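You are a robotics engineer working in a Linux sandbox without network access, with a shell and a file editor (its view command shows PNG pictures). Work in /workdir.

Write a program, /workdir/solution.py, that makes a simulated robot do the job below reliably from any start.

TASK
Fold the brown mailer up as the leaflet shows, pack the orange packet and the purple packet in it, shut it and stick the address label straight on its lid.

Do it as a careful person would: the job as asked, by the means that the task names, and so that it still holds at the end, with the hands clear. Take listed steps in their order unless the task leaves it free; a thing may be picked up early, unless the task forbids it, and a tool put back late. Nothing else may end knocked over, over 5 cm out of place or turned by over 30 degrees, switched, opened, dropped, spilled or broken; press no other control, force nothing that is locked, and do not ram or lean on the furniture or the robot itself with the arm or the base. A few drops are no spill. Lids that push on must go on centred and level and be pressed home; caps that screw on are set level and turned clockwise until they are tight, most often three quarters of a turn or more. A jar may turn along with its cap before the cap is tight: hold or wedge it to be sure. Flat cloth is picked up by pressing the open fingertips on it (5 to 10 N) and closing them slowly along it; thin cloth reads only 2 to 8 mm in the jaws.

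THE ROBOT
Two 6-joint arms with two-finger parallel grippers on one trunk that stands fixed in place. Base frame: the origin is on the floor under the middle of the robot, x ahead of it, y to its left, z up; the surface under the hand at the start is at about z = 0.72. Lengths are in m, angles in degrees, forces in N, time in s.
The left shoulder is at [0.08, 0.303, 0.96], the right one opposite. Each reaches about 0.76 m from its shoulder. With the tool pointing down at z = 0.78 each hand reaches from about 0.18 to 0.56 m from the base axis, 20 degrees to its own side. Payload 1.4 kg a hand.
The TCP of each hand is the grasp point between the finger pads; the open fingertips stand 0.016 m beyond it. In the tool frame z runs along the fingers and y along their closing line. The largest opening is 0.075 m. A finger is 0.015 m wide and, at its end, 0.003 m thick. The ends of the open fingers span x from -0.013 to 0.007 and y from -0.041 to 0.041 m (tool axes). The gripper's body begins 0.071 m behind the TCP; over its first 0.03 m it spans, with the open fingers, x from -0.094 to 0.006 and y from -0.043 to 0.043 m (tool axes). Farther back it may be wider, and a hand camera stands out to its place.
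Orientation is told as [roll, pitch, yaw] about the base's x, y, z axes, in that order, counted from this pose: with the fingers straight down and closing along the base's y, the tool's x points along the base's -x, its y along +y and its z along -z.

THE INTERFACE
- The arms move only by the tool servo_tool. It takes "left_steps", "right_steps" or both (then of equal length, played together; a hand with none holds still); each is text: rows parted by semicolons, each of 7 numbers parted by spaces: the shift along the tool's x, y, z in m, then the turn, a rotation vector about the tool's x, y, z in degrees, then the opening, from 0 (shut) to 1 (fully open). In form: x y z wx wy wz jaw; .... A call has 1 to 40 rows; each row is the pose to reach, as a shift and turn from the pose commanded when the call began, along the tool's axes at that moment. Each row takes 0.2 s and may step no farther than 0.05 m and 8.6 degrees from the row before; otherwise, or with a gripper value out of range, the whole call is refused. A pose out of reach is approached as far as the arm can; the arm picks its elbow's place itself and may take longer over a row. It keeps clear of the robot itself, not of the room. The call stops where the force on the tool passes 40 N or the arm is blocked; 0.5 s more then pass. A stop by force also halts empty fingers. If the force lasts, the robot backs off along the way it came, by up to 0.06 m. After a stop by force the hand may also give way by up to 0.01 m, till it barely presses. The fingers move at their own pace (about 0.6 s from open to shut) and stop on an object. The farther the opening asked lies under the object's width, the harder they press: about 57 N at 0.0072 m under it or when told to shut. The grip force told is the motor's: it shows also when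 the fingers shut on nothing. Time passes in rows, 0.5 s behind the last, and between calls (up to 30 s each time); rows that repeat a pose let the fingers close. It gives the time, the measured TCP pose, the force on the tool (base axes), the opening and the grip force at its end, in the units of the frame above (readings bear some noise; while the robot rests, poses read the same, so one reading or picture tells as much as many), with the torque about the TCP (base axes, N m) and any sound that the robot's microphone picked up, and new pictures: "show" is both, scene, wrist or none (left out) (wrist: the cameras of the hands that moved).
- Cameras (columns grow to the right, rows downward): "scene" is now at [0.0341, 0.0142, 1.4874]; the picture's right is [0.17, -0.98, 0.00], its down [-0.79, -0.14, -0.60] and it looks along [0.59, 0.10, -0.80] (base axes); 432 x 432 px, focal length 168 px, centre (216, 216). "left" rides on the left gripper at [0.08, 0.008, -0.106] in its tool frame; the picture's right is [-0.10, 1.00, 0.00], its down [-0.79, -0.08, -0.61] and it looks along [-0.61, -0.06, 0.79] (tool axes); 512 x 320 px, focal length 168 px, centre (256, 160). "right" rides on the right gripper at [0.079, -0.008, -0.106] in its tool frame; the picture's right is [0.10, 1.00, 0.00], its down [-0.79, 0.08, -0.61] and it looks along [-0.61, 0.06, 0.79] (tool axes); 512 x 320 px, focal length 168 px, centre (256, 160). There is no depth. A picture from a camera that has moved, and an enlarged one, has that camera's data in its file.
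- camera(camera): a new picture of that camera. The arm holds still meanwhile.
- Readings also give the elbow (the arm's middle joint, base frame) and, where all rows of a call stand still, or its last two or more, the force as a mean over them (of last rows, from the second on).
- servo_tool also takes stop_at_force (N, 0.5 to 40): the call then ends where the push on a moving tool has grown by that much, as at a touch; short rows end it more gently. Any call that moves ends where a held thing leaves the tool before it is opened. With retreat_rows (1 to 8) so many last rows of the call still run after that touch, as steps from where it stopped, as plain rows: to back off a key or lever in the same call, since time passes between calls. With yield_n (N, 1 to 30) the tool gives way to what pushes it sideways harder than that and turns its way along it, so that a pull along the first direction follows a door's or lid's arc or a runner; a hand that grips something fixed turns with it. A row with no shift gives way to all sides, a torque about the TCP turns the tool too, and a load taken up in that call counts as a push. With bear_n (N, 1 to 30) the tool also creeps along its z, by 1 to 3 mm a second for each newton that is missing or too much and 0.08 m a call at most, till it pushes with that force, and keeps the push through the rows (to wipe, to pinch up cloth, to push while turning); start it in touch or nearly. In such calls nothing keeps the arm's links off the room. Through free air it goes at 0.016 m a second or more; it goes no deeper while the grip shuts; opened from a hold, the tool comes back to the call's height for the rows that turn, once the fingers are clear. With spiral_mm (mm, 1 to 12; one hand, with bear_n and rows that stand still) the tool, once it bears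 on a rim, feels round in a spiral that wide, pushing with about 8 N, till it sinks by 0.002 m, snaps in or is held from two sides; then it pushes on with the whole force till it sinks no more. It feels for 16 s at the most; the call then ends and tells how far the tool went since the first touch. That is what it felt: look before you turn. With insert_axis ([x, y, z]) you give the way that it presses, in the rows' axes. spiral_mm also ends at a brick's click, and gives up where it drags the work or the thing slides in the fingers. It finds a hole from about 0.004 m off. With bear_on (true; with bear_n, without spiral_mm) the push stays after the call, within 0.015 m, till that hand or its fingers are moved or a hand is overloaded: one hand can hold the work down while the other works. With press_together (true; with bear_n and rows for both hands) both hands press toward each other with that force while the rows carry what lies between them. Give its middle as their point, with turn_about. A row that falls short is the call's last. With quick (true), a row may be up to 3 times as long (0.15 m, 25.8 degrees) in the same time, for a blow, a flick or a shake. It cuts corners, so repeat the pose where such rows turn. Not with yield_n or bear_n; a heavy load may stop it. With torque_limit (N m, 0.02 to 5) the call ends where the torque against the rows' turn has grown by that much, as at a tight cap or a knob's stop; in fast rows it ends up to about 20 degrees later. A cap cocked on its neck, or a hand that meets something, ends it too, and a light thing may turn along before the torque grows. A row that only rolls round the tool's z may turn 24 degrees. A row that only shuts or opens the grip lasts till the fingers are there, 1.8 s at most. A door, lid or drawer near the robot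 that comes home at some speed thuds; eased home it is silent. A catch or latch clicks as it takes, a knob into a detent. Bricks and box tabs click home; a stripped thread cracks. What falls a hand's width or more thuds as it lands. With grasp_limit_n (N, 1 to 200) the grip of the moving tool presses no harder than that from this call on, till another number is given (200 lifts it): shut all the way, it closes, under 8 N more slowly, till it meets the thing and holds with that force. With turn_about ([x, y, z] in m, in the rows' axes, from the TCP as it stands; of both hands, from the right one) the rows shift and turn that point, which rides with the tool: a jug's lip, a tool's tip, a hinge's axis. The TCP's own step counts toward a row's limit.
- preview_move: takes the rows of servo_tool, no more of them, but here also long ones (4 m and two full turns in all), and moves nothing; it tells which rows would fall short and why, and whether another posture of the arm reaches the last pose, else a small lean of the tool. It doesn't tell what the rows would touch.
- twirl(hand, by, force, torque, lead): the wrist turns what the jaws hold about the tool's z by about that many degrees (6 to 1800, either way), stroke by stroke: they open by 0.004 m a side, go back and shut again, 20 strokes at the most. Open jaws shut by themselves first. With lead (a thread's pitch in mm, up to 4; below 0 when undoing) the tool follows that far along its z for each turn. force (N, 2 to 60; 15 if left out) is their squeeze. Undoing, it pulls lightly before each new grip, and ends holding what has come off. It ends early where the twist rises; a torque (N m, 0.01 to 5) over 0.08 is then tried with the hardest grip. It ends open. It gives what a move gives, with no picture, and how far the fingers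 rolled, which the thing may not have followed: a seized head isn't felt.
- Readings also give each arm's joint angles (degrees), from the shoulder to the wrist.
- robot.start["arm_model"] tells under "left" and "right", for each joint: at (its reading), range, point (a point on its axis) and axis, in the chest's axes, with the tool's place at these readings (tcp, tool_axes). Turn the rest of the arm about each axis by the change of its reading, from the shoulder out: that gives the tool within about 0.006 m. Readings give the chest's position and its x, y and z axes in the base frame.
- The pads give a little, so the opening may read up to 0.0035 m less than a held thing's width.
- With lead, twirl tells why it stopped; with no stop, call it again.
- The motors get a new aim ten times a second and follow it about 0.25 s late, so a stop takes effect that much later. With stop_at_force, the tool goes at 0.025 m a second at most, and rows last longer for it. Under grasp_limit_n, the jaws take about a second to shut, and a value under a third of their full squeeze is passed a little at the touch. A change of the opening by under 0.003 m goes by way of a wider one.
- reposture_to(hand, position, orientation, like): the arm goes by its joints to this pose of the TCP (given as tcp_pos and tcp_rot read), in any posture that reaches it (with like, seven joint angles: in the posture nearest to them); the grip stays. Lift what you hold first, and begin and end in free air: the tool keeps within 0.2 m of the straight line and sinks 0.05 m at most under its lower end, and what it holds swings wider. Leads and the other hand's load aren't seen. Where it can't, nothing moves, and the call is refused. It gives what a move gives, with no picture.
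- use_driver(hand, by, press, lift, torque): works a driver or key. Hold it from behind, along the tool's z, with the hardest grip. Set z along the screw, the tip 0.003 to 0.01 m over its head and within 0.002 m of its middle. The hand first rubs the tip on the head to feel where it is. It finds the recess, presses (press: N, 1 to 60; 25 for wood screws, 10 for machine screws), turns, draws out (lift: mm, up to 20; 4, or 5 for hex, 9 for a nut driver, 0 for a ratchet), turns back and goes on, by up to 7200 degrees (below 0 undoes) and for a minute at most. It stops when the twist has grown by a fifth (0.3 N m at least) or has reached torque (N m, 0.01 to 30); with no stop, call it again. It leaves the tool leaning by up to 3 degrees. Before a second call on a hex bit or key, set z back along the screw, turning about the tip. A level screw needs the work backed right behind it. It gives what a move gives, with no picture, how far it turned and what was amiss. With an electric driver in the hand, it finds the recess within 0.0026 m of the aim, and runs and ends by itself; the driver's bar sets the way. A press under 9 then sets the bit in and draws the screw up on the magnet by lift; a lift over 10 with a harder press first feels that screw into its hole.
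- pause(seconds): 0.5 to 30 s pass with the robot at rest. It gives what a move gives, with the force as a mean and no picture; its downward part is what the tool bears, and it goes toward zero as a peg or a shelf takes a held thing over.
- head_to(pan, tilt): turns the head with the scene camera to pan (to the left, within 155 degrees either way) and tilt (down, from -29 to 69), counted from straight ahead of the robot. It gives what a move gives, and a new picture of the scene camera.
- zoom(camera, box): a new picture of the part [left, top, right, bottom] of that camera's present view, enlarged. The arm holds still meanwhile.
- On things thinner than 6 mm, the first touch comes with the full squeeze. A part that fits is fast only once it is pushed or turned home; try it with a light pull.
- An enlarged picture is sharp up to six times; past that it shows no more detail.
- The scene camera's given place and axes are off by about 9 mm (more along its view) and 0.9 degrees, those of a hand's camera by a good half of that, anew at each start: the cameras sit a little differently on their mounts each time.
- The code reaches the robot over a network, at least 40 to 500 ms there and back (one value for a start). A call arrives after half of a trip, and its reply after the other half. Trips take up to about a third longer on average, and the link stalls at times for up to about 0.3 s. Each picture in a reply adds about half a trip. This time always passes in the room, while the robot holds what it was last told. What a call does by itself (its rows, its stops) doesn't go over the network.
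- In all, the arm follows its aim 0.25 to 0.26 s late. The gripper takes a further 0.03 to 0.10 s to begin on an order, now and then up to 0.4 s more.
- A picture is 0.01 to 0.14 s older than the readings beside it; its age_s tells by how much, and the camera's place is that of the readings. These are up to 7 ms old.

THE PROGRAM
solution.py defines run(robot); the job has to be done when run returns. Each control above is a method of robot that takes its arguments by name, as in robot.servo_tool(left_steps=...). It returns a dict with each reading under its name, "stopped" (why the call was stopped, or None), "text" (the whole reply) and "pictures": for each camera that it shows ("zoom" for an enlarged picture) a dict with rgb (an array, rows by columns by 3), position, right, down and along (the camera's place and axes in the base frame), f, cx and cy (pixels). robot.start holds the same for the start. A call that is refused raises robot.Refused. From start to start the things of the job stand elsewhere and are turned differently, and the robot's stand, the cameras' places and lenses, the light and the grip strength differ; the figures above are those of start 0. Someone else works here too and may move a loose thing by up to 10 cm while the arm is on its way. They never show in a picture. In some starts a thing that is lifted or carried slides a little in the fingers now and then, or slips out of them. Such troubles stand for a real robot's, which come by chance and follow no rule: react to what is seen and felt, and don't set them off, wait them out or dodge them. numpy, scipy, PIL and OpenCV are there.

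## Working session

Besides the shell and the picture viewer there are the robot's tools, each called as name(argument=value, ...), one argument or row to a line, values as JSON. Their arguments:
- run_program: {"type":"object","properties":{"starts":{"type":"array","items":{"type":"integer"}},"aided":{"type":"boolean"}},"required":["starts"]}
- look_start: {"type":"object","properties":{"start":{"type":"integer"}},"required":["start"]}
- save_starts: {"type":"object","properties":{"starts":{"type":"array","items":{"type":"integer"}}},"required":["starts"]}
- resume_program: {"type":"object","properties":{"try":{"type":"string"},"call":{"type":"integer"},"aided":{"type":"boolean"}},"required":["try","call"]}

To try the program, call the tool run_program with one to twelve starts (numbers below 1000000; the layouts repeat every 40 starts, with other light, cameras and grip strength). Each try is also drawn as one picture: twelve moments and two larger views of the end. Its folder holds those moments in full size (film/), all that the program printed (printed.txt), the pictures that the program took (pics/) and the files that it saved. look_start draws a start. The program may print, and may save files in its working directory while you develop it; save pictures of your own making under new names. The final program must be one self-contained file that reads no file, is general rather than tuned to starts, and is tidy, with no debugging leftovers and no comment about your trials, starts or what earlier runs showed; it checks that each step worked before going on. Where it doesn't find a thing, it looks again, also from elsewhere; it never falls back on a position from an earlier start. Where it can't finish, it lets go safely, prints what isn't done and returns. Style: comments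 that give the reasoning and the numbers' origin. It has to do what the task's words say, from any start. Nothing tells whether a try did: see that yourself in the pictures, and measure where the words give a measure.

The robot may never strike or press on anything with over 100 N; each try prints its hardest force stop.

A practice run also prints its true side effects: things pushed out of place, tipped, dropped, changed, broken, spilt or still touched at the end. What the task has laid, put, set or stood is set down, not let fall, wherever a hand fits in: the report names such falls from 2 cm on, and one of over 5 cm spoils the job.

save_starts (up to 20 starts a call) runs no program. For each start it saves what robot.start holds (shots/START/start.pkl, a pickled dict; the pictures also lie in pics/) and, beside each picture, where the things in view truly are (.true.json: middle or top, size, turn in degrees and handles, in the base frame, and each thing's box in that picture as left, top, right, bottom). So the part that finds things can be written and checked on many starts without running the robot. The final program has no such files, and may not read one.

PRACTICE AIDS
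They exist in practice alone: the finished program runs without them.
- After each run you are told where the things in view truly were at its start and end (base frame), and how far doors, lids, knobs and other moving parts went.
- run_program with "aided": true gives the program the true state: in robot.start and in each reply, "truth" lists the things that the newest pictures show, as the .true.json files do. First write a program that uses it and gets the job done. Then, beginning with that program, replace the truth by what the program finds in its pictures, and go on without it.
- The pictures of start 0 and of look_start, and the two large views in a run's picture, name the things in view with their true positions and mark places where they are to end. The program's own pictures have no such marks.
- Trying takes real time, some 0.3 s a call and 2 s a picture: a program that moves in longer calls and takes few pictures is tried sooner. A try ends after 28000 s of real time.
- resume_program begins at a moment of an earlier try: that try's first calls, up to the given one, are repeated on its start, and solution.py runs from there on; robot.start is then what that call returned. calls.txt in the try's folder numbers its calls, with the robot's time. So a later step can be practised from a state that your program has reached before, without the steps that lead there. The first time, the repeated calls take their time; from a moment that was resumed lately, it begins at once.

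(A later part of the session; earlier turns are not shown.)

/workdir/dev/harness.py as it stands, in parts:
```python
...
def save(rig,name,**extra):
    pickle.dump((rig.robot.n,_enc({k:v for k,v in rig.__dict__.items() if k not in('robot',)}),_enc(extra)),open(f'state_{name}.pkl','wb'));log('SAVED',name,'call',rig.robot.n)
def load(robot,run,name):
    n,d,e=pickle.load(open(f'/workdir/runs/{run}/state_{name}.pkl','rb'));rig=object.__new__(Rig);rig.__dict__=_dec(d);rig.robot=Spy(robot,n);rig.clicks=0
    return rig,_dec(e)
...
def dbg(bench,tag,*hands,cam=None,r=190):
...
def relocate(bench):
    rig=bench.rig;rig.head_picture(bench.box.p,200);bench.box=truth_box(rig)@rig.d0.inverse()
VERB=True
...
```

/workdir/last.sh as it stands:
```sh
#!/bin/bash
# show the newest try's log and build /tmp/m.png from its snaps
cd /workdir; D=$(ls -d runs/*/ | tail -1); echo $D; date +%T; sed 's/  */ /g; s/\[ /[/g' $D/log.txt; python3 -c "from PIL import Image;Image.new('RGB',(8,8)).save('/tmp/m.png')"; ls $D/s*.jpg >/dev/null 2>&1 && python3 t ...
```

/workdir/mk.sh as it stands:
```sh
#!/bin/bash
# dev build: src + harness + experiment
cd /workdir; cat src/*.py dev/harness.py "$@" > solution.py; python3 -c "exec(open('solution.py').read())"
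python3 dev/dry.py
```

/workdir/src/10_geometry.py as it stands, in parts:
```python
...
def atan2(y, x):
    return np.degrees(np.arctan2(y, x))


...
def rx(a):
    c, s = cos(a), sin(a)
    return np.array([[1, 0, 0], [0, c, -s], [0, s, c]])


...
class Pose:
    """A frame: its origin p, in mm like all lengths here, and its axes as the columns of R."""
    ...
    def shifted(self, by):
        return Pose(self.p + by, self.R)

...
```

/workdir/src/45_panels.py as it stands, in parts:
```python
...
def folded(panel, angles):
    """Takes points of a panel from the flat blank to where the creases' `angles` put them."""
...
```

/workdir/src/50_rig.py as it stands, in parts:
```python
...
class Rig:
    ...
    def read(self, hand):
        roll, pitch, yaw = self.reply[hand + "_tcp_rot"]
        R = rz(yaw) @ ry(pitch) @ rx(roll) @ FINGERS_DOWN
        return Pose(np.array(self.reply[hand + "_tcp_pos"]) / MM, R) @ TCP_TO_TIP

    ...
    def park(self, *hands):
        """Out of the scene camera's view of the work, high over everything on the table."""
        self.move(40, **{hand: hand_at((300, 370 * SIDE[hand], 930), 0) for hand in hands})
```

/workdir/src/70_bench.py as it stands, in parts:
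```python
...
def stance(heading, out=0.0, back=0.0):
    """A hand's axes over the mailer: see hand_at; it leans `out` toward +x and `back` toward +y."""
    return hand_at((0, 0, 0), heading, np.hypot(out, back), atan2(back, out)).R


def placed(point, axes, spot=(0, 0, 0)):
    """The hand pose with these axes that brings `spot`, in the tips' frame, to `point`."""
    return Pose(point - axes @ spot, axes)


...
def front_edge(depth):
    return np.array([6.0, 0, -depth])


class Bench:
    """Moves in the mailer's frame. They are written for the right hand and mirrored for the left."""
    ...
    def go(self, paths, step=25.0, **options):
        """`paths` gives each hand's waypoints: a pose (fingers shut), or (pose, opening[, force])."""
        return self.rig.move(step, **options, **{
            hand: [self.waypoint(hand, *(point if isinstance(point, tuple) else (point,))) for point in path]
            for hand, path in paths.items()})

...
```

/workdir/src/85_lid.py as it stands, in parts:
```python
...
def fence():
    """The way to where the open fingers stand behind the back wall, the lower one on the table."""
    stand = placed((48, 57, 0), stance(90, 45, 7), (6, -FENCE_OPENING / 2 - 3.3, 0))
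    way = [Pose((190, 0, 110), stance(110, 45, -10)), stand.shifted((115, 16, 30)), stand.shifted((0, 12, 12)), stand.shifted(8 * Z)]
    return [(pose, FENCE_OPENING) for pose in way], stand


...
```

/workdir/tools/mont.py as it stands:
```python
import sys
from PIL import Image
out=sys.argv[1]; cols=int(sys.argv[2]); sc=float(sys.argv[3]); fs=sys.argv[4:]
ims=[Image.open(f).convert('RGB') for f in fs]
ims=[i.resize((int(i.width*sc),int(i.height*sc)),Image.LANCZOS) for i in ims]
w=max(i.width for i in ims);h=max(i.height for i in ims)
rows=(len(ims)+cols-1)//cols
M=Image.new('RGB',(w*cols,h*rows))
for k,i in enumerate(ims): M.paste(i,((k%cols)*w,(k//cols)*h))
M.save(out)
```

View /tmp/m.png

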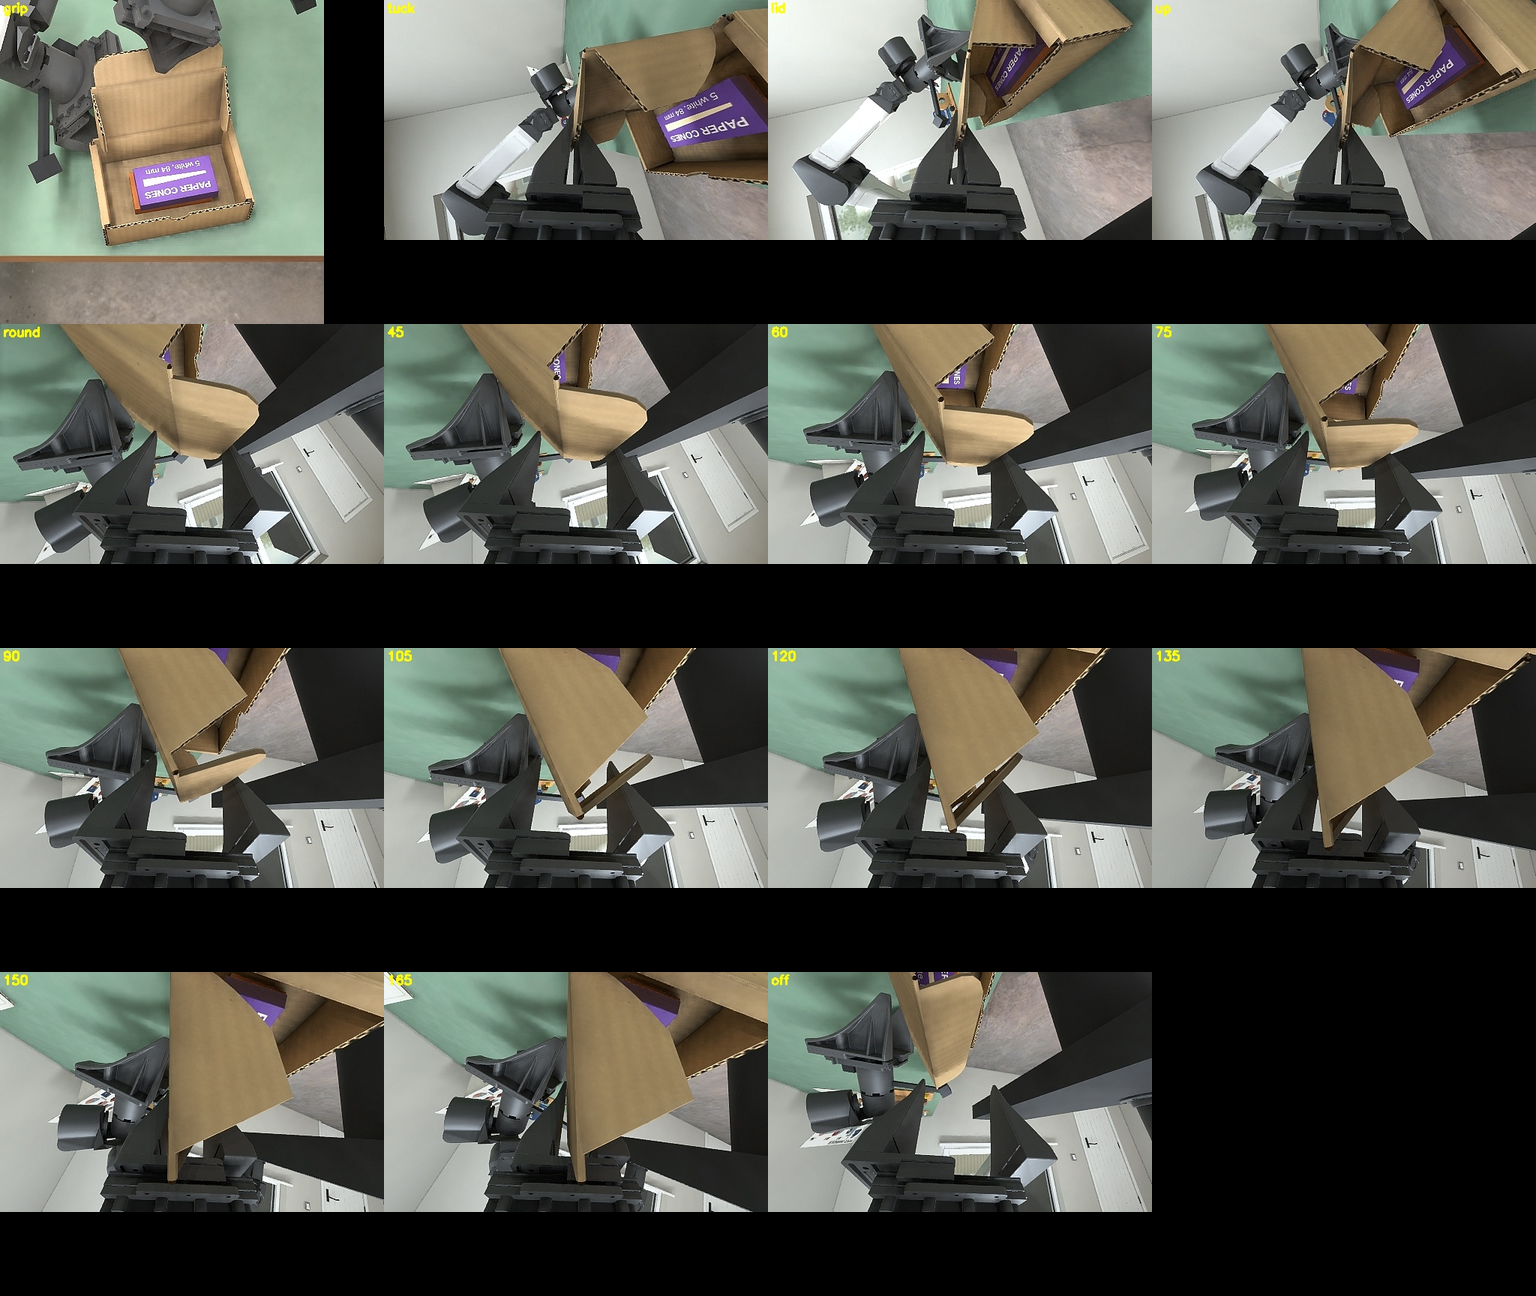

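```bash
cd /workdir && cat >> src/85_lid.py <<'EOF'
def shut_lid(bench, hand, lid):
    """Ride the lid down with one fingertip on it and the other on the flap, keeping that turned in."""
    def astride(angle, tuck, on_flap, on_lid):
        angles = lid | {"lid": angle, "tuck": tuck}
        front = folded("tuck", angles) @ (-5, 209.2 + on_flap, 0)
        span = folded("lid", angles) @ (-5, 209.2 - on_lid, 0) - front
        return Pose(front + span / 2, rx(atan2(span[2], span[1])) @ stance(180, 30, 0)), np.linalg.norm(span)

    start, opening = astride(lid["lid"], 95, 32, 28)
    bench.go({hand: [(start.shifted(40 * Z), 60), (start, 60), (start, opening)]}, 15)
    for w in ((45, 108, 28, 34), (58, 118, 24, 40), (68, 118, 20, 40), (76, 108, 16, 40), (84, 80, 2, 40), (92, 0, 4, 40)):
        bench.go({hand: [(*astride(*w), -2 * Z)]}, 7)
        dbg(bench, f"{w[0]}", hand, cam=hand)
    home = Pose((-5, -25, 57), stance(180, 30, 0))
    bench.go({hand: [(home, 36, -10 * Z)]}, 5, rest=30)
    dbg(bench, "home", hand, cam=hand)
    bench.go({hand: [(home, 36), (home.shifted(70 * Z), 36)]}, 8)
    dbg(bench, "off", hand, cam=hand)


EOF
cat > dev/e2.py <<'EOF'


def main(robot):
    global VERB;VERB=False
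    rig,e=load(robot,'086_start1','tuck');bench=Bench(rig,e['B'])
    shut_lid(bench,'right',{'back':88,'lid':30})
    way,stand=fence();bench.go({'left':[(stand,66)]+way[::-1]})
    rig.park('left','right');rig.reply=rig.robot.pause(seconds=20)
    dbg(bench,'end',cam='scene',r=120)
    save(rig,'shut',B=bench.box)
EOF
./mk.sh dev/e2.py
```

```text
dry done
```

resume_program(
  try="086_start1",
  call=415,
  aided=true,
)

```text
start 1: the program ran to its end; ended at 941 s after 22 calls; force stops 1, the hardest at 41 N; side effects: none; picture: runs/087_start1/film.png
truly, at the start (base frame, m): brown mailer middle [0.414, -0.024, 0.721], turned -91.0 degrees; orange packet middle [0.505, 0.259, 0.728], turned 54.0 degrees; brown mailer inside top [0.418, -0.024, 0.723], turned -91.0 degrees; purple packet middle [0.601, 0.2, 0.728], turned 85.0 degrees; address label middle [0.459, -0.368, 0.795], turned -84.0 degrees; brown mailer right front ear middle [0.333, -0.125, 0.721], turned to -0.0 degrees (shut 90.0, open 0.0); pin cap middle [0.38, 0.535, 0.738], turned -47.0 degrees; brown mailer right wall top middle [0.412, -0.166, 0.721], turned to 0.0 degrees (shut 90.0, open 0.0); brown mailer right outer wall middle [0.412, -0.135, 0.721], turned to -0.0 degrees (shut 90.0, open 0.0); brown mailer right inner wall middle [0.411, -0.196, 0.721], turned to 0.0 degrees (shut 90.0, open 0.0); brown mailer front wall middle [0.334, -0.023, 0.721], turned to 0.0 degrees (shut 90.0, open 0.0); wooden hub middle [0.39, 0.615, 0.746], turned -118.0 degrees; axle cap middle [0.445, 0.534, 0.742], turned 81.0 degrees; brown mailer right back ear middle [0.491, -0.128, 0.721], turned to 0.0 degrees (shut 90.0, open 0.0); bobbin cradle middle [0.465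, 0.58, 0.73], turned -90.0 degrees; brown mailer back wall middle [0.494, -0.025, 0.721], turned to -0.0 degrees (shut 90.0, open 0.0)
truly, at the end (base frame, m): brown mailer middle [0.359, -0.013, 0.721], turned -80.0 degrees; orange packet middle [0.368, -0.013, 0.731], turned -81.0 degrees; brown mailer inside top [0.363, -0.013, 0.723], turned -80.0 degrees; purple packet middle [0.385, -0.016, 0.747], turned 99.0 degrees; address label middle [0.459, -0.368, 0.795], turned -84.0 degrees; label feeder middle [0.507, -0.363, 0.757], turned -84.0 degrees; axle cap middle [0.445, 0.534, 0.742], turned 81.0 degrees; brown mailer right wall top middle [0.372, -0.092, 0.777], turned to 82.9 degrees (shut 90.0, open 0.0); brown mailer right lid wing middle [0.374, -0.081, 0.793], turned to 96.4 degrees (shut 90.0, open 0.0); wooden hub middle [0.39, 0.615, 0.746], turned -118.0 degrees; brown mailer right front ear middle [0.342, -0.097, 0.748], turned to 89.4 degrees (shut 90.0, open 0.0); brown mailer right outer wall middle [0.373, -0.096, 0.749], turned to 89.5 degrees (shut 90.0, open 0.0); brown mailer right inner wall middle [0.371, -0.089, 0.75], turned to 96.3 degrees (shut 90.0, open 0.0); brown mailer left wall top middle [0.345, 0.066, 0.777], turned to 80.2 degrees (shut 90.0, open 0.0); brown mailer left lid wing middle [0.351, 0.056, 0.793], turned to 95.3 degrees (shut 90.0, open 0.0); bobbin cradle middle [0.465, 0.58, 0.73], turned -90.0 degrees
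truly, parts that move: brown mailer right front ear turns from 90 (shut) to 0 (open) degrees: -0 at the start, -0 to 89.4 on the way, 89.4 at the end; brown mailer right wall top turns from 90 (shut) to 0 (open) degrees: 0 at the start, 0 to 82.9 on the way, 82.9 at the end; brown mailer right outer wall turns from 90 (shut) to 0 (open) degrees: -0 at the start, -0 to 89.5 on the way, 89.5 at the end; brown mailer right inner wall turns from 90 (shut) to 0 (open) degrees: 0 at the start, 0 to 96.4 on the way, 96.3 at the end; brown mailer front wall turns from 90 (shut) to 0 (open) degrees: 0 at the start, 0 to 88.4 on the way, 88.3 at the end; brown mailer right back ear turns from 90 (shut) to 0 (open) degrees: 0 at the start, 0 to 89.4 on the way, 89.4 at the end; brown mailer back wall turns from 90 (shut) to 0 (open) degrees: -0 at the start, -0 to 89.3 on the way, 85.5 at the end; brown mailer left wall top turns from 90 (shut) to 0 (open) degrees: 80.2 at the start, 80.2 to 80.2 on the way, 80.2 at the end
```

```bash
cd /workdir && ./last.sh 4 0.75
```

```text
runs/087_start1/
21:48:08
#418 t889 45 d[1 -2 -1] B=89 F=88 Lid=49 Lo=90 Lt=80 Lw=95 Rbe=89 Ri=96 Rt=83 Rw=96 Tk=116 |r [-2.8 -14.3 100.1] e[0 -2 -4] F[-2 5 0] w39.6
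#420 t892 58 d[0 -3 -1] Lid=59 Rfe=89 Ro=90 Tk=127 |r [-3. -18.2 86.8] e[0 0 -1] F[-1 3 4] w39.0
#422 t893 68 d[0 -3 -1] tilt4 Lid=69 |r [-2.9 -17.5 79.2] e[-1 6 2] F[0 2 9] w39.1
#424 t896 76 d[-0 0 -1] tilt1 Lid=72 Tk=125 |r [-3.6 -18.7 71.9] e[-1 9 3] F[2 -3 8] w43.5
#426 t897 84 d[-1 1 -1] tilt9 |r [-2.4 -11.8 74.2] e[0 17 9] F[5 -6 26] w43.4
#428 t899 92 d[-1 1 -1] tilt9 Lid=80 Tk=119 |r [-2.8 -15.8 65.5] e[0 16 10] F[8 -7 29] w45.6
 ! 429 stopped in row 4 (right hand): the force on the tool passed its limit at 41 N (the readings are from after the stop); the commanded pose is now the measured one
#431 t908 home d[-2 4 0] tilt19 B=86 Li=99 Lid=93 Tk=130 |r [-3.3 -9.4 58.7] e[-10 26 13] F[7 -9 34] w41.6
#433 t912 off d[0 -15 -1] Lid=56 Tk=97 |r [-2.1 -32.5 116.7] e[3 -8 -10] F[0 0 -3] w36.5
#437 t940 end d[0 -15 -1] Lbe=89
SAVED shut call 437
```

View /tmp/m.png

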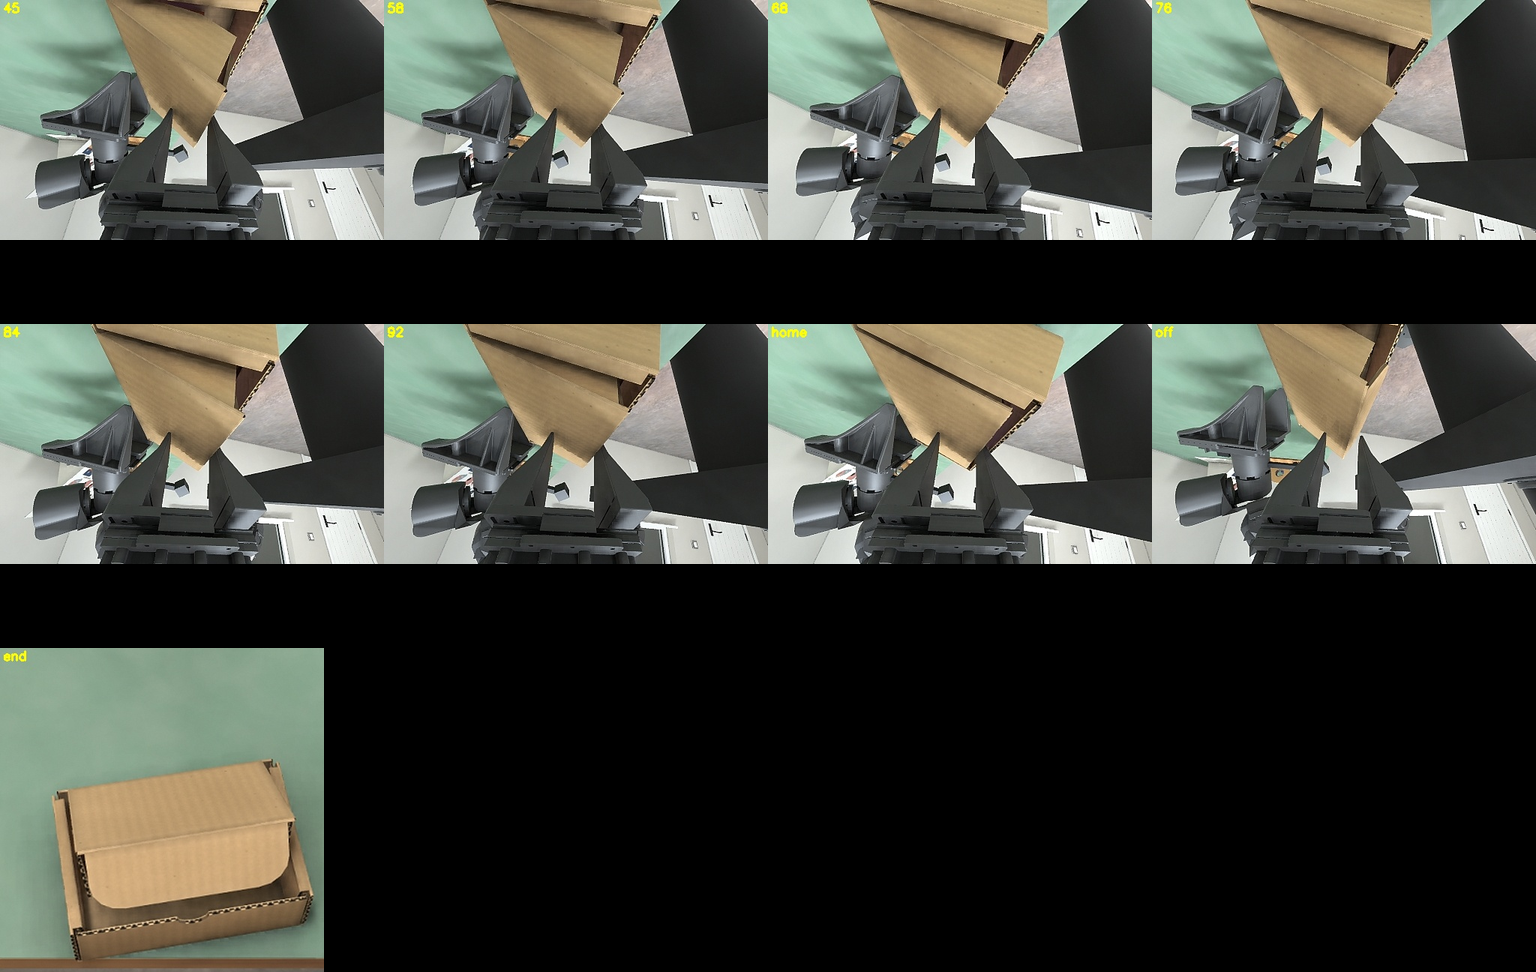

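```bash
cd /workdir && python3 - <<'EOF'
s=open('src/85_lid.py').read()
i=s.index("    start, opening = astride(lid")
s=s[:i]+'''    start, opening = astride(lid["lid"], 75, 28, 30)
    bench.go({hand: [(start.shifted(40 * Z), 60), (start, opening)]}, 15)
    for w in ((45, 85, 24, 30), (55, 100, 22, 30), (63, 102, 20, 30), (71, 98, 18, 30), (73, 40, 18, 30), (80, 10, 10, 30), (88, 0, 4, 30)):
        bench.go({hand: [(*astride(*w), -1 * Z)]}, 7)
        dbg(bench, f"{w[0]}", hand, cam=hand)
    home = Pose((-5, -36, 57), stance(180, 30, 0))
    for f in (5, 12):
        bench.go({hand: [(home, 34, -f * Z)]}, 5, rest=20)
        dbg(bench, "home", hand, cam=hand)
    bench.go({hand: [(home, 34), (home.shifted(70 * Z), 34)]}, 8)
    dbg(bench, "off", hand, cam=hand)


'''
open('src/85_lid.py','w').write(s)
EOF
./mk.sh dev/e2.py
```

```text
{'right': (1, 'joint', 3, 3)} shut_lid:bench.go({hand: [(start.shifted(40 * Z), 60), (start, opening)]}, 15)
dry done
```

resume_program(
  try="086_start1",
  call=415,
  aided=true,
)

```text
start 1: the program ran to its end; ended at 942 s after 25 calls; force stops 0; side effects: none; picture: runs/088_start1/film.png
truly, at the start (base frame, m): brown mailer middle [0.414, -0.024, 0.721], turned -91.0 degrees; orange packet middle [0.505, 0.259, 0.728], turned 54.0 degrees; brown mailer inside top [0.418, -0.024, 0.723], turned -91.0 degrees; purple packet middle [0.601, 0.2, 0.728], turned 85.0 degrees; address label middle [0.459, -0.368, 0.795], turned -84.0 degrees; brown mailer right front ear middle [0.333, -0.125, 0.721], turned to -0.0 degrees (shut 90.0, open 0.0); pin cap middle [0.38, 0.535, 0.738], turned -47.0 degrees; brown mailer right wall top middle [0.412, -0.166, 0.721], turned to 0.0 degrees (shut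 90.0, open 0.0); brown mailer right outer wall middle [0.412, -0.135, 0.721], turned to -0.0 degrees (shut 90.0, open 0.0); brown mailer right inner wall middle [0.411, -0.196, 0.721], turned to 0.0 degrees (shut 90.0, open 0.0); brown mailer front wall middle [0.334, -0.023, 0.721], turned to 0.0 degrees (shut 90.0, open 0.0); wooden hub middle [0.39, 0.615, 0.746], turned -118.0 degrees; axle cap middle [0.445, 0.534, 0.742], turned 81.0 degrees; brown mailer right back ear middle [0.491, -0.128, 0.721], turned to 0.0 degrees (shut 90.0, open 0.0); bobbin cradle middle [0.465, 0.58, 0.73], turned -90.0 degrees; brown mailer back wall middle [0.494, -0.025, 0.721], turned to -0.0 degrees (shut 90.0, open 0.0)
truly, at the end (base frame, m): brown mailer middle [0.347, -0.011, 0.721], turned -78.0 degrees; orange packet middle [0.368, -0.008, 0.731], turned -79.0 degrees; brown mailer inside top [0.351, -0.011, 0.723], turned -78.0 degrees; purple packet middle [0.377, -0.012, 0.747], turned 102.0 degrees; address label middle [0.459, -0.368, 0.795], turned -84.0 degrees; label feeder middle [0.507, -0.363, 0.757], turned -84.0 degrees; axle cap middle [0.445, 0.534, 0.742], turned 81.0 degrees; brown mailer right wall top middle [0.364, -0.09, 0.777], turned to 82.5 degrees (shut 90.0, open 0.0); wooden hub middle [0.39, 0.615, 0.746], turned -118.0 degrees; brown mailer right lid wing middle [0.368, -0.078, 0.792], turned to 96.4 degrees (shut 90.0, open 0.0); brown mailer right front ear middle [0.334, -0.096, 0.748], turned to 89.4 degrees (shut 90.0, open 0.0); brown mailer right outer wall middle [0.364, -0.093, 0.749], turned to 89.5 degrees (shut 90.0, open 0.0); brown mailer right inner wall middle [0.363, -0.086, 0.75], turned to 96.7 degrees (shut 90.0, open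 0.0); brown mailer left wall top middle [0.331, 0.067, 0.777], turned to 80.2 degrees (shut 90.0, open 0.0); brown mailer left lid wing middle [0.34, 0.059, 0.792], turned to 95.3 degrees (shut 90.0, open 0.0); bobbin cradle middle [0.465, 0.58, 0.73], turned -90.0 degrees
truly, parts that move: brown mailer right front ear turns from 90 (shut) to 0 (open) degrees: -0 at the start, -0 to 89.4 on the way, 89.4 at the end; brown mailer right wall top turns from 90 (shut) to 0 (open) degrees: 0 at the start, 0 to 82.9 on the way, 82.5 at the end; brown mailer right outer wall turns from 90 (shut) to 0 (open) degrees: -0 at the start, -0 to 89.5 on the way, 89.5 at the end; brown mailer right inner wall turns from 90 (shut) to 0 (open) degrees: 0 at the start, 0 to 96.7 on the way, 96.7 at the end; brown mailer front wall turns from 90 (shut) to 0 (open) degrees: 0 at the start, 0 to 88.3 on the way, 88.2 at the end; brown mailer right back ear turns from 90 (shut) to 0 (open) degrees: 0 at the start, 0 to 89.8 on the way, 89.8 at the end; brown mailer back wall turns from 90 (shut) to 0 (open) degrees: -0 at the start, -0 to 89.6 on the way, 82.3 at the end; brown mailer tuck flap turns from 90 (shut) to 0 (open) degrees: 97.5 at the start, 97.4 to 136.1 on the way, 97.4 at the end
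```

```bash
cd /workdir && ./last.sh 4 0.75
```

```text
runs/088_start1/
21:50:26
 ! limit right 3 of 7
#418 t884 45 d[0 -4 -1] B=89 F=88 Li=99 Lid=46 Lo=90 Lt=80 Lw=95 Rfe=89 Ri=96 Rw=96 Tk=102 |r [-3.5 -16.5 107.5] e[1 -2 -5] F[-2 7 0] w41.9
#420 t888 55 d[0 -9 -1] Lid=50 Rt=83 Tk=130 |r [-3.3 -19.1 98. ] e[0 2 0] F[0 0 4] w37.0
#422 t889 63 d[-0 -11 -1] Lid=56 |r [-3.9 -23.4 88. ] e[0 3 0] F[0 2 6] w33.8
#424 t891 71 d[-0 -11 -1] tilt1 Lid=63 Tk=135 |r [-4.2 -25.3 80.7] e[-1 6 3] F[1 2 8] w35.5
#426 t893 73 d[-0 -12 -1] Lid=60 Tk=121 |r [-4.6 -28.5 83.5] e[-1 9 2] F[2 -5 10] w47.2
#428 t895 80 d[-1 -9 -1] tilt21 Lid=80 Tk=129 |r [-4.8 -10.9 79.5] e[-1 25 5] F[5 -2 20] w44.4
#430 t897 88 d[-4 -15 -1] tilt30 B=82 Lid=97 Tk=133 |r [-7.7 -8.8 71.8] e[-4 26 9] F[3 -1 20] w37.9
#432 t903 home d[-5 -15 -1] tilt26 |r [-7.2 -16.2 64.1] e[-8 25 13] F[2 -3 24] w38.0
#434 t909 home d[-6 -14 -1] tilt26 |r [-6.9 -16.6 61.5] e[-16 32 18] F[3 -3 33] w38.0
#436 t912 off d[-4 -27 1] Lid=60 Tk=97 |r [-3.6 -38.4 121.4] e[1 -2 -6] F[0 -1 -3] w34.3
#440 t941 end d[-4 -27 1] Rbe=90 Ro=90
SAVED shut call 440
```

View /tmp/m.png

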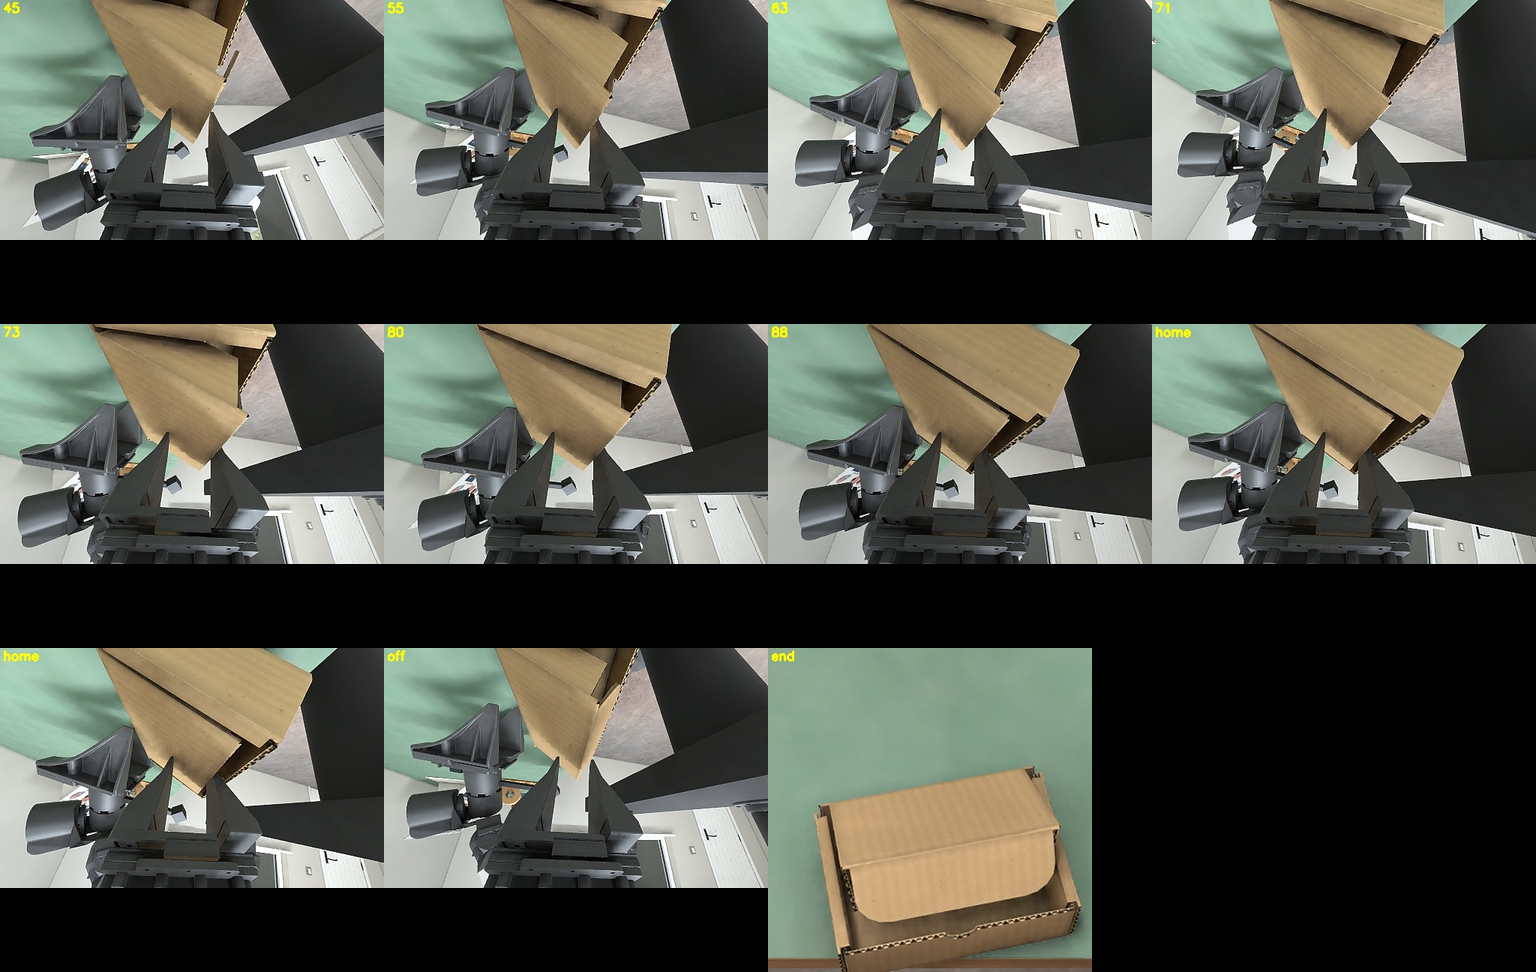

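```bash
cd /workdir && ls runs/088_start1/film; python3 tools/mont.py /tmp/m.png 3 0.9 runs/088_start1/film/0[2-5]*.png runs/088_start1/s04.jpg runs/088_start1/s07.jpg
```

```text
00_880s.png
01_880s.png
02_880s.png
03_941s.png
04_941s.png
05_941s.png
06_941s.png
07_941s.png
08_941s.png
09_942s.png
10_942s.png
11_942s.png
```

View /tmp/m.png

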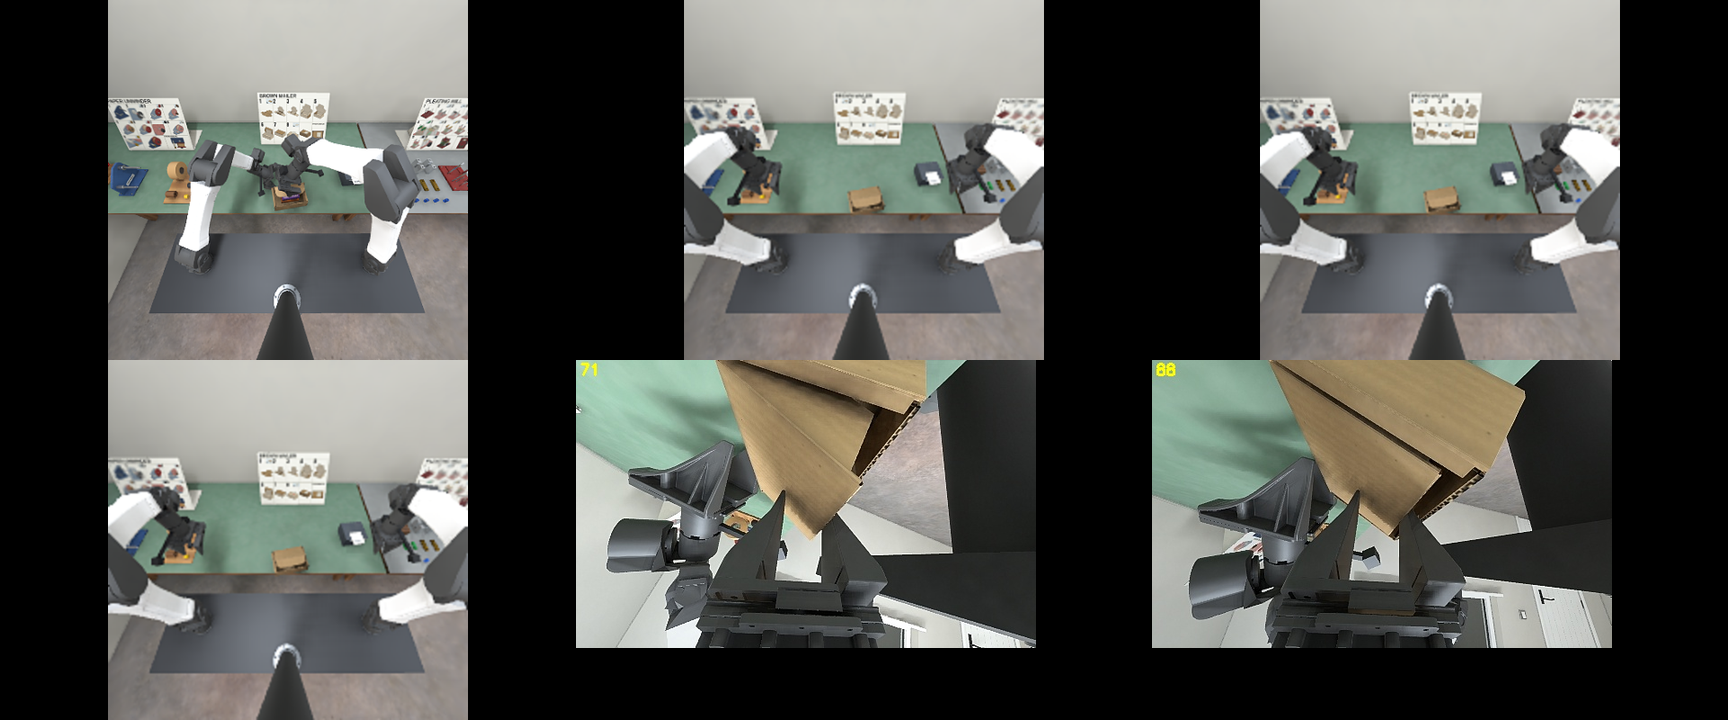

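```bash
cd /workdir && cat > dev/e2.py <<'EOF'


def main(robot):
    global VERB;VERB=False
    rig,e=load(robot,'088_start1','shut');bench=Bench(rig,e['B']);relocate(bench);hand='right'
    def on(a): return placed(folded('lid',{'back':82,'lid':a})@(0,197,0),stance(180,30,0),front_edge(0))
    bench.go({hand:[on(55).shifted(50*Z),on(55)]})
    for a in (70,80,90,96):
        bench.go({hand:[(on(a),0,-1.5*Z)]},7);dbg(bench,f'{a}',hand,cam=hand)
    for f in (5,12):
        bench.go({hand:[(on(98),0,-f*Z)]},7,rest=30);dbg(bench,f'{f}N',hand,cam=hand)
    bench.go({hand:[on(98),on(80),on(55),on(55).shifted(30*Z)]},7);dbg(bench,'off',hand,cam=hand)
    rig.park('right');rig.reply=rig.robot.pause(seconds=20)
    dbg(bench,'end',cam='scene',r=120)
    save(rig,'shut',B=bench.box)
EOF
./mk.sh dev/e2.py
```

```text
dry done
```

resume_program(
  try="088_start1",
  call=440,
  aided=true,
)

```text
start 1: the program ran to its end; ended at 1000 s after 19 calls; force stops 0; side effects: none; picture: runs/089_start1/film.png
truly, at the start (base frame, m): brown mailer middle [0.414, -0.024, 0.721], turned -91.0 degrees; orange packet middle [0.505, 0.259, 0.728], turned 54.0 degrees; brown mailer inside top [0.418, -0.024, 0.723], turned -91.0 degrees; purple packet middle [0.601, 0.2, 0.728], turned 85.0 degrees; address label middle [0.459, -0.368, 0.795], turned -84.0 degrees; brown mailer right front ear middle [0.333, -0.125, 0.721], turned to -0.0 degrees (shut 90.0, open 0.0); pin cap middle [0.38, 0.535, 0.738], turned -47.0 degrees; brown mailer right wall top middle [0.412, -0.166, 0.721], turned to 0.0 degrees (shut 90.0, open 0.0); brown mailer right outer wall middle [0.412, -0.135, 0.721], turned to -0.0 degrees (shut 90.0, open 0.0); brown mailer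 right inner wall middle [0.411, -0.196, 0.721], turned to 0.0 degrees (shut 90.0, open 0.0); brown mailer front wall middle [0.334, -0.023, 0.721], turned to 0.0 degrees (shut 90.0, open 0.0); wooden hub middle [0.39, 0.615, 0.746], turned -118.0 degrees; axle cap middle [0.445, 0.534, 0.742], turned 81.0 degrees; brown mailer right back ear middle [0.491, -0.128, 0.721], turned to 0.0 degrees (shut 90.0, open 0.0); bobbin cradle middle [0.465, 0.58, 0.73], turned -90.0 degrees; brown mailer back wall middle [0.494, -0.025, 0.721], turned to -0.0 degrees (shut 90.0, open 0.0)
truly, at the end (base frame, m): brown mailer middle [0.344, -0.013, 0.721], turned -79.0 degrees; orange packet middle [0.364, -0.01, 0.731], turned -79.0 degrees; brown mailer inside top [0.348, -0.012, 0.723], turned -79.0 degrees; purple packet middle [0.373, -0.014, 0.747], turned 101.0 degrees; address label middle [0.459, -0.368, 0.795], turned -84.0 degrees; label feeder middle [0.507, -0.363, 0.757], turned -84.0 degrees; axle cap middle [0.445, 0.534, 0.742], turned 81.0 degrees; brown mailer right wall top middle [0.36, -0.092, 0.777], turned to 82.5 degrees (shut 90.0, open 0.0); brown mailer right lid wing middle [0.362, -0.081, 0.788], turned to 96.4 degrees (shut 90.0, open 0.0); wooden hub middle [0.39, 0.615, 0.746], turned -118.0 degrees; brown mailer right front ear middle [0.33, -0.098, 0.748], turned to 89.4 degrees (shut 90.0, open 0.0); brown mailer right outer wall middle [0.361, -0.095, 0.749], turned to 89.5 degrees (shut 90.0, open 0.0); brown mailer right inner wall middle [0.359, -0.088, 0.75], turned to 96.7 degrees (shut 90.0, open 0.0); bobbin cradle middle [0.465, 0.58, 0.73], turned -90.0 degrees; brown mailer left wall top middle [0.328, 0.066, 0.777], turned to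 80.2 degrees (shut 90.0, open 0.0); brown mailer left lid wing middle [0.334, 0.056, 0.788], turned to 95.3 degrees (shut 90.0, open 0.0)
truly, parts that move: brown mailer right front ear turns from 90 (shut) to 0 (open) degrees: -0 at the start, -0 to 89.4 on the way, 89.4 at the end; brown mailer right wall top turns from 90 (shut) to 0 (open) degrees: 0 at the start, 0 to 82.5 on the way, 82.5 at the end; brown mailer right outer wall turns from 90 (shut) to 0 (open) degrees: -0 at the start, -0 to 89.5 on the way, 89.5 at the end; brown mailer right inner wall turns from 90 (shut) to 0 (open) degrees: 0 at the start, 0 to 96.7 on the way, 96.7 at the end; brown mailer front wall turns from 90 (shut) to 0 (open) degrees: 0 at the start, 0 to 88.3 on the way, 88.2 at the end; brown mailer right back ear turns from 90 (shut) to 0 (open) degrees: 0 at the start, 0 to 89.8 on the way, 89.8 at the end; brown mailer back wall turns from 90 (shut) to 0 (open) degrees: -0 at the start, -0 to 89.6 on the way, 84.4 at the end; brown mailer tuck flap turns from 90 (shut) to 0 (open) degrees: 97.5 at the start, 96.9 to 136.1 on the way, 96.9 at the end
```

```bash
cd /workdir && ./last.sh 4 0.75
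```

```text
runs/089_start1/
21:56:15
#444 t948 70 d[1 -0 -0] B=82 F=88 Lid=73 Lt=80 Lw=95 Rfe=89 Ri=97 Ro=90 Rt=82 Rw=96 Tk=97 |r [-2.1 -22. 95.9] e[1 -2 -4] F[3 -4 0]
#446 t950 80 d[1 -2 -1] Lid=81 |r [-1.4 -28.4 83.9] e[2 -2 -2] F[1 0 2]
#448 t952 90 d[1 -2 -1] Lid=91 |r [-1.9 -31.9 69.3] e[2 -2 -2] F[1 1 3]
#450 t954 96 d[1 -2 -1] Lid=96 |r [-1.9 -32.9 60.6] e[2 -2 -1] F[1 1 3]
#452 t961 5N d[2 -5 -0] Lid=100 |r [0. -35.9 54.7] e[-1 -1 0] F[0 1 6]
#454 t969 12N d[2 -5 -0] B=84 Tk=99 |r [1. -37.4 52.8] e[-8 5 5] F[0 0 14]
#456 t974 off d[1 -3 -1] Li=99 Lid=62 Tk=97 |r [-2.5 -5.9 144.2] e[3 -1 -7] F[0 1 -3]
#459 t999 end d[1 -3 -1] 
SAVED shut call 459
```

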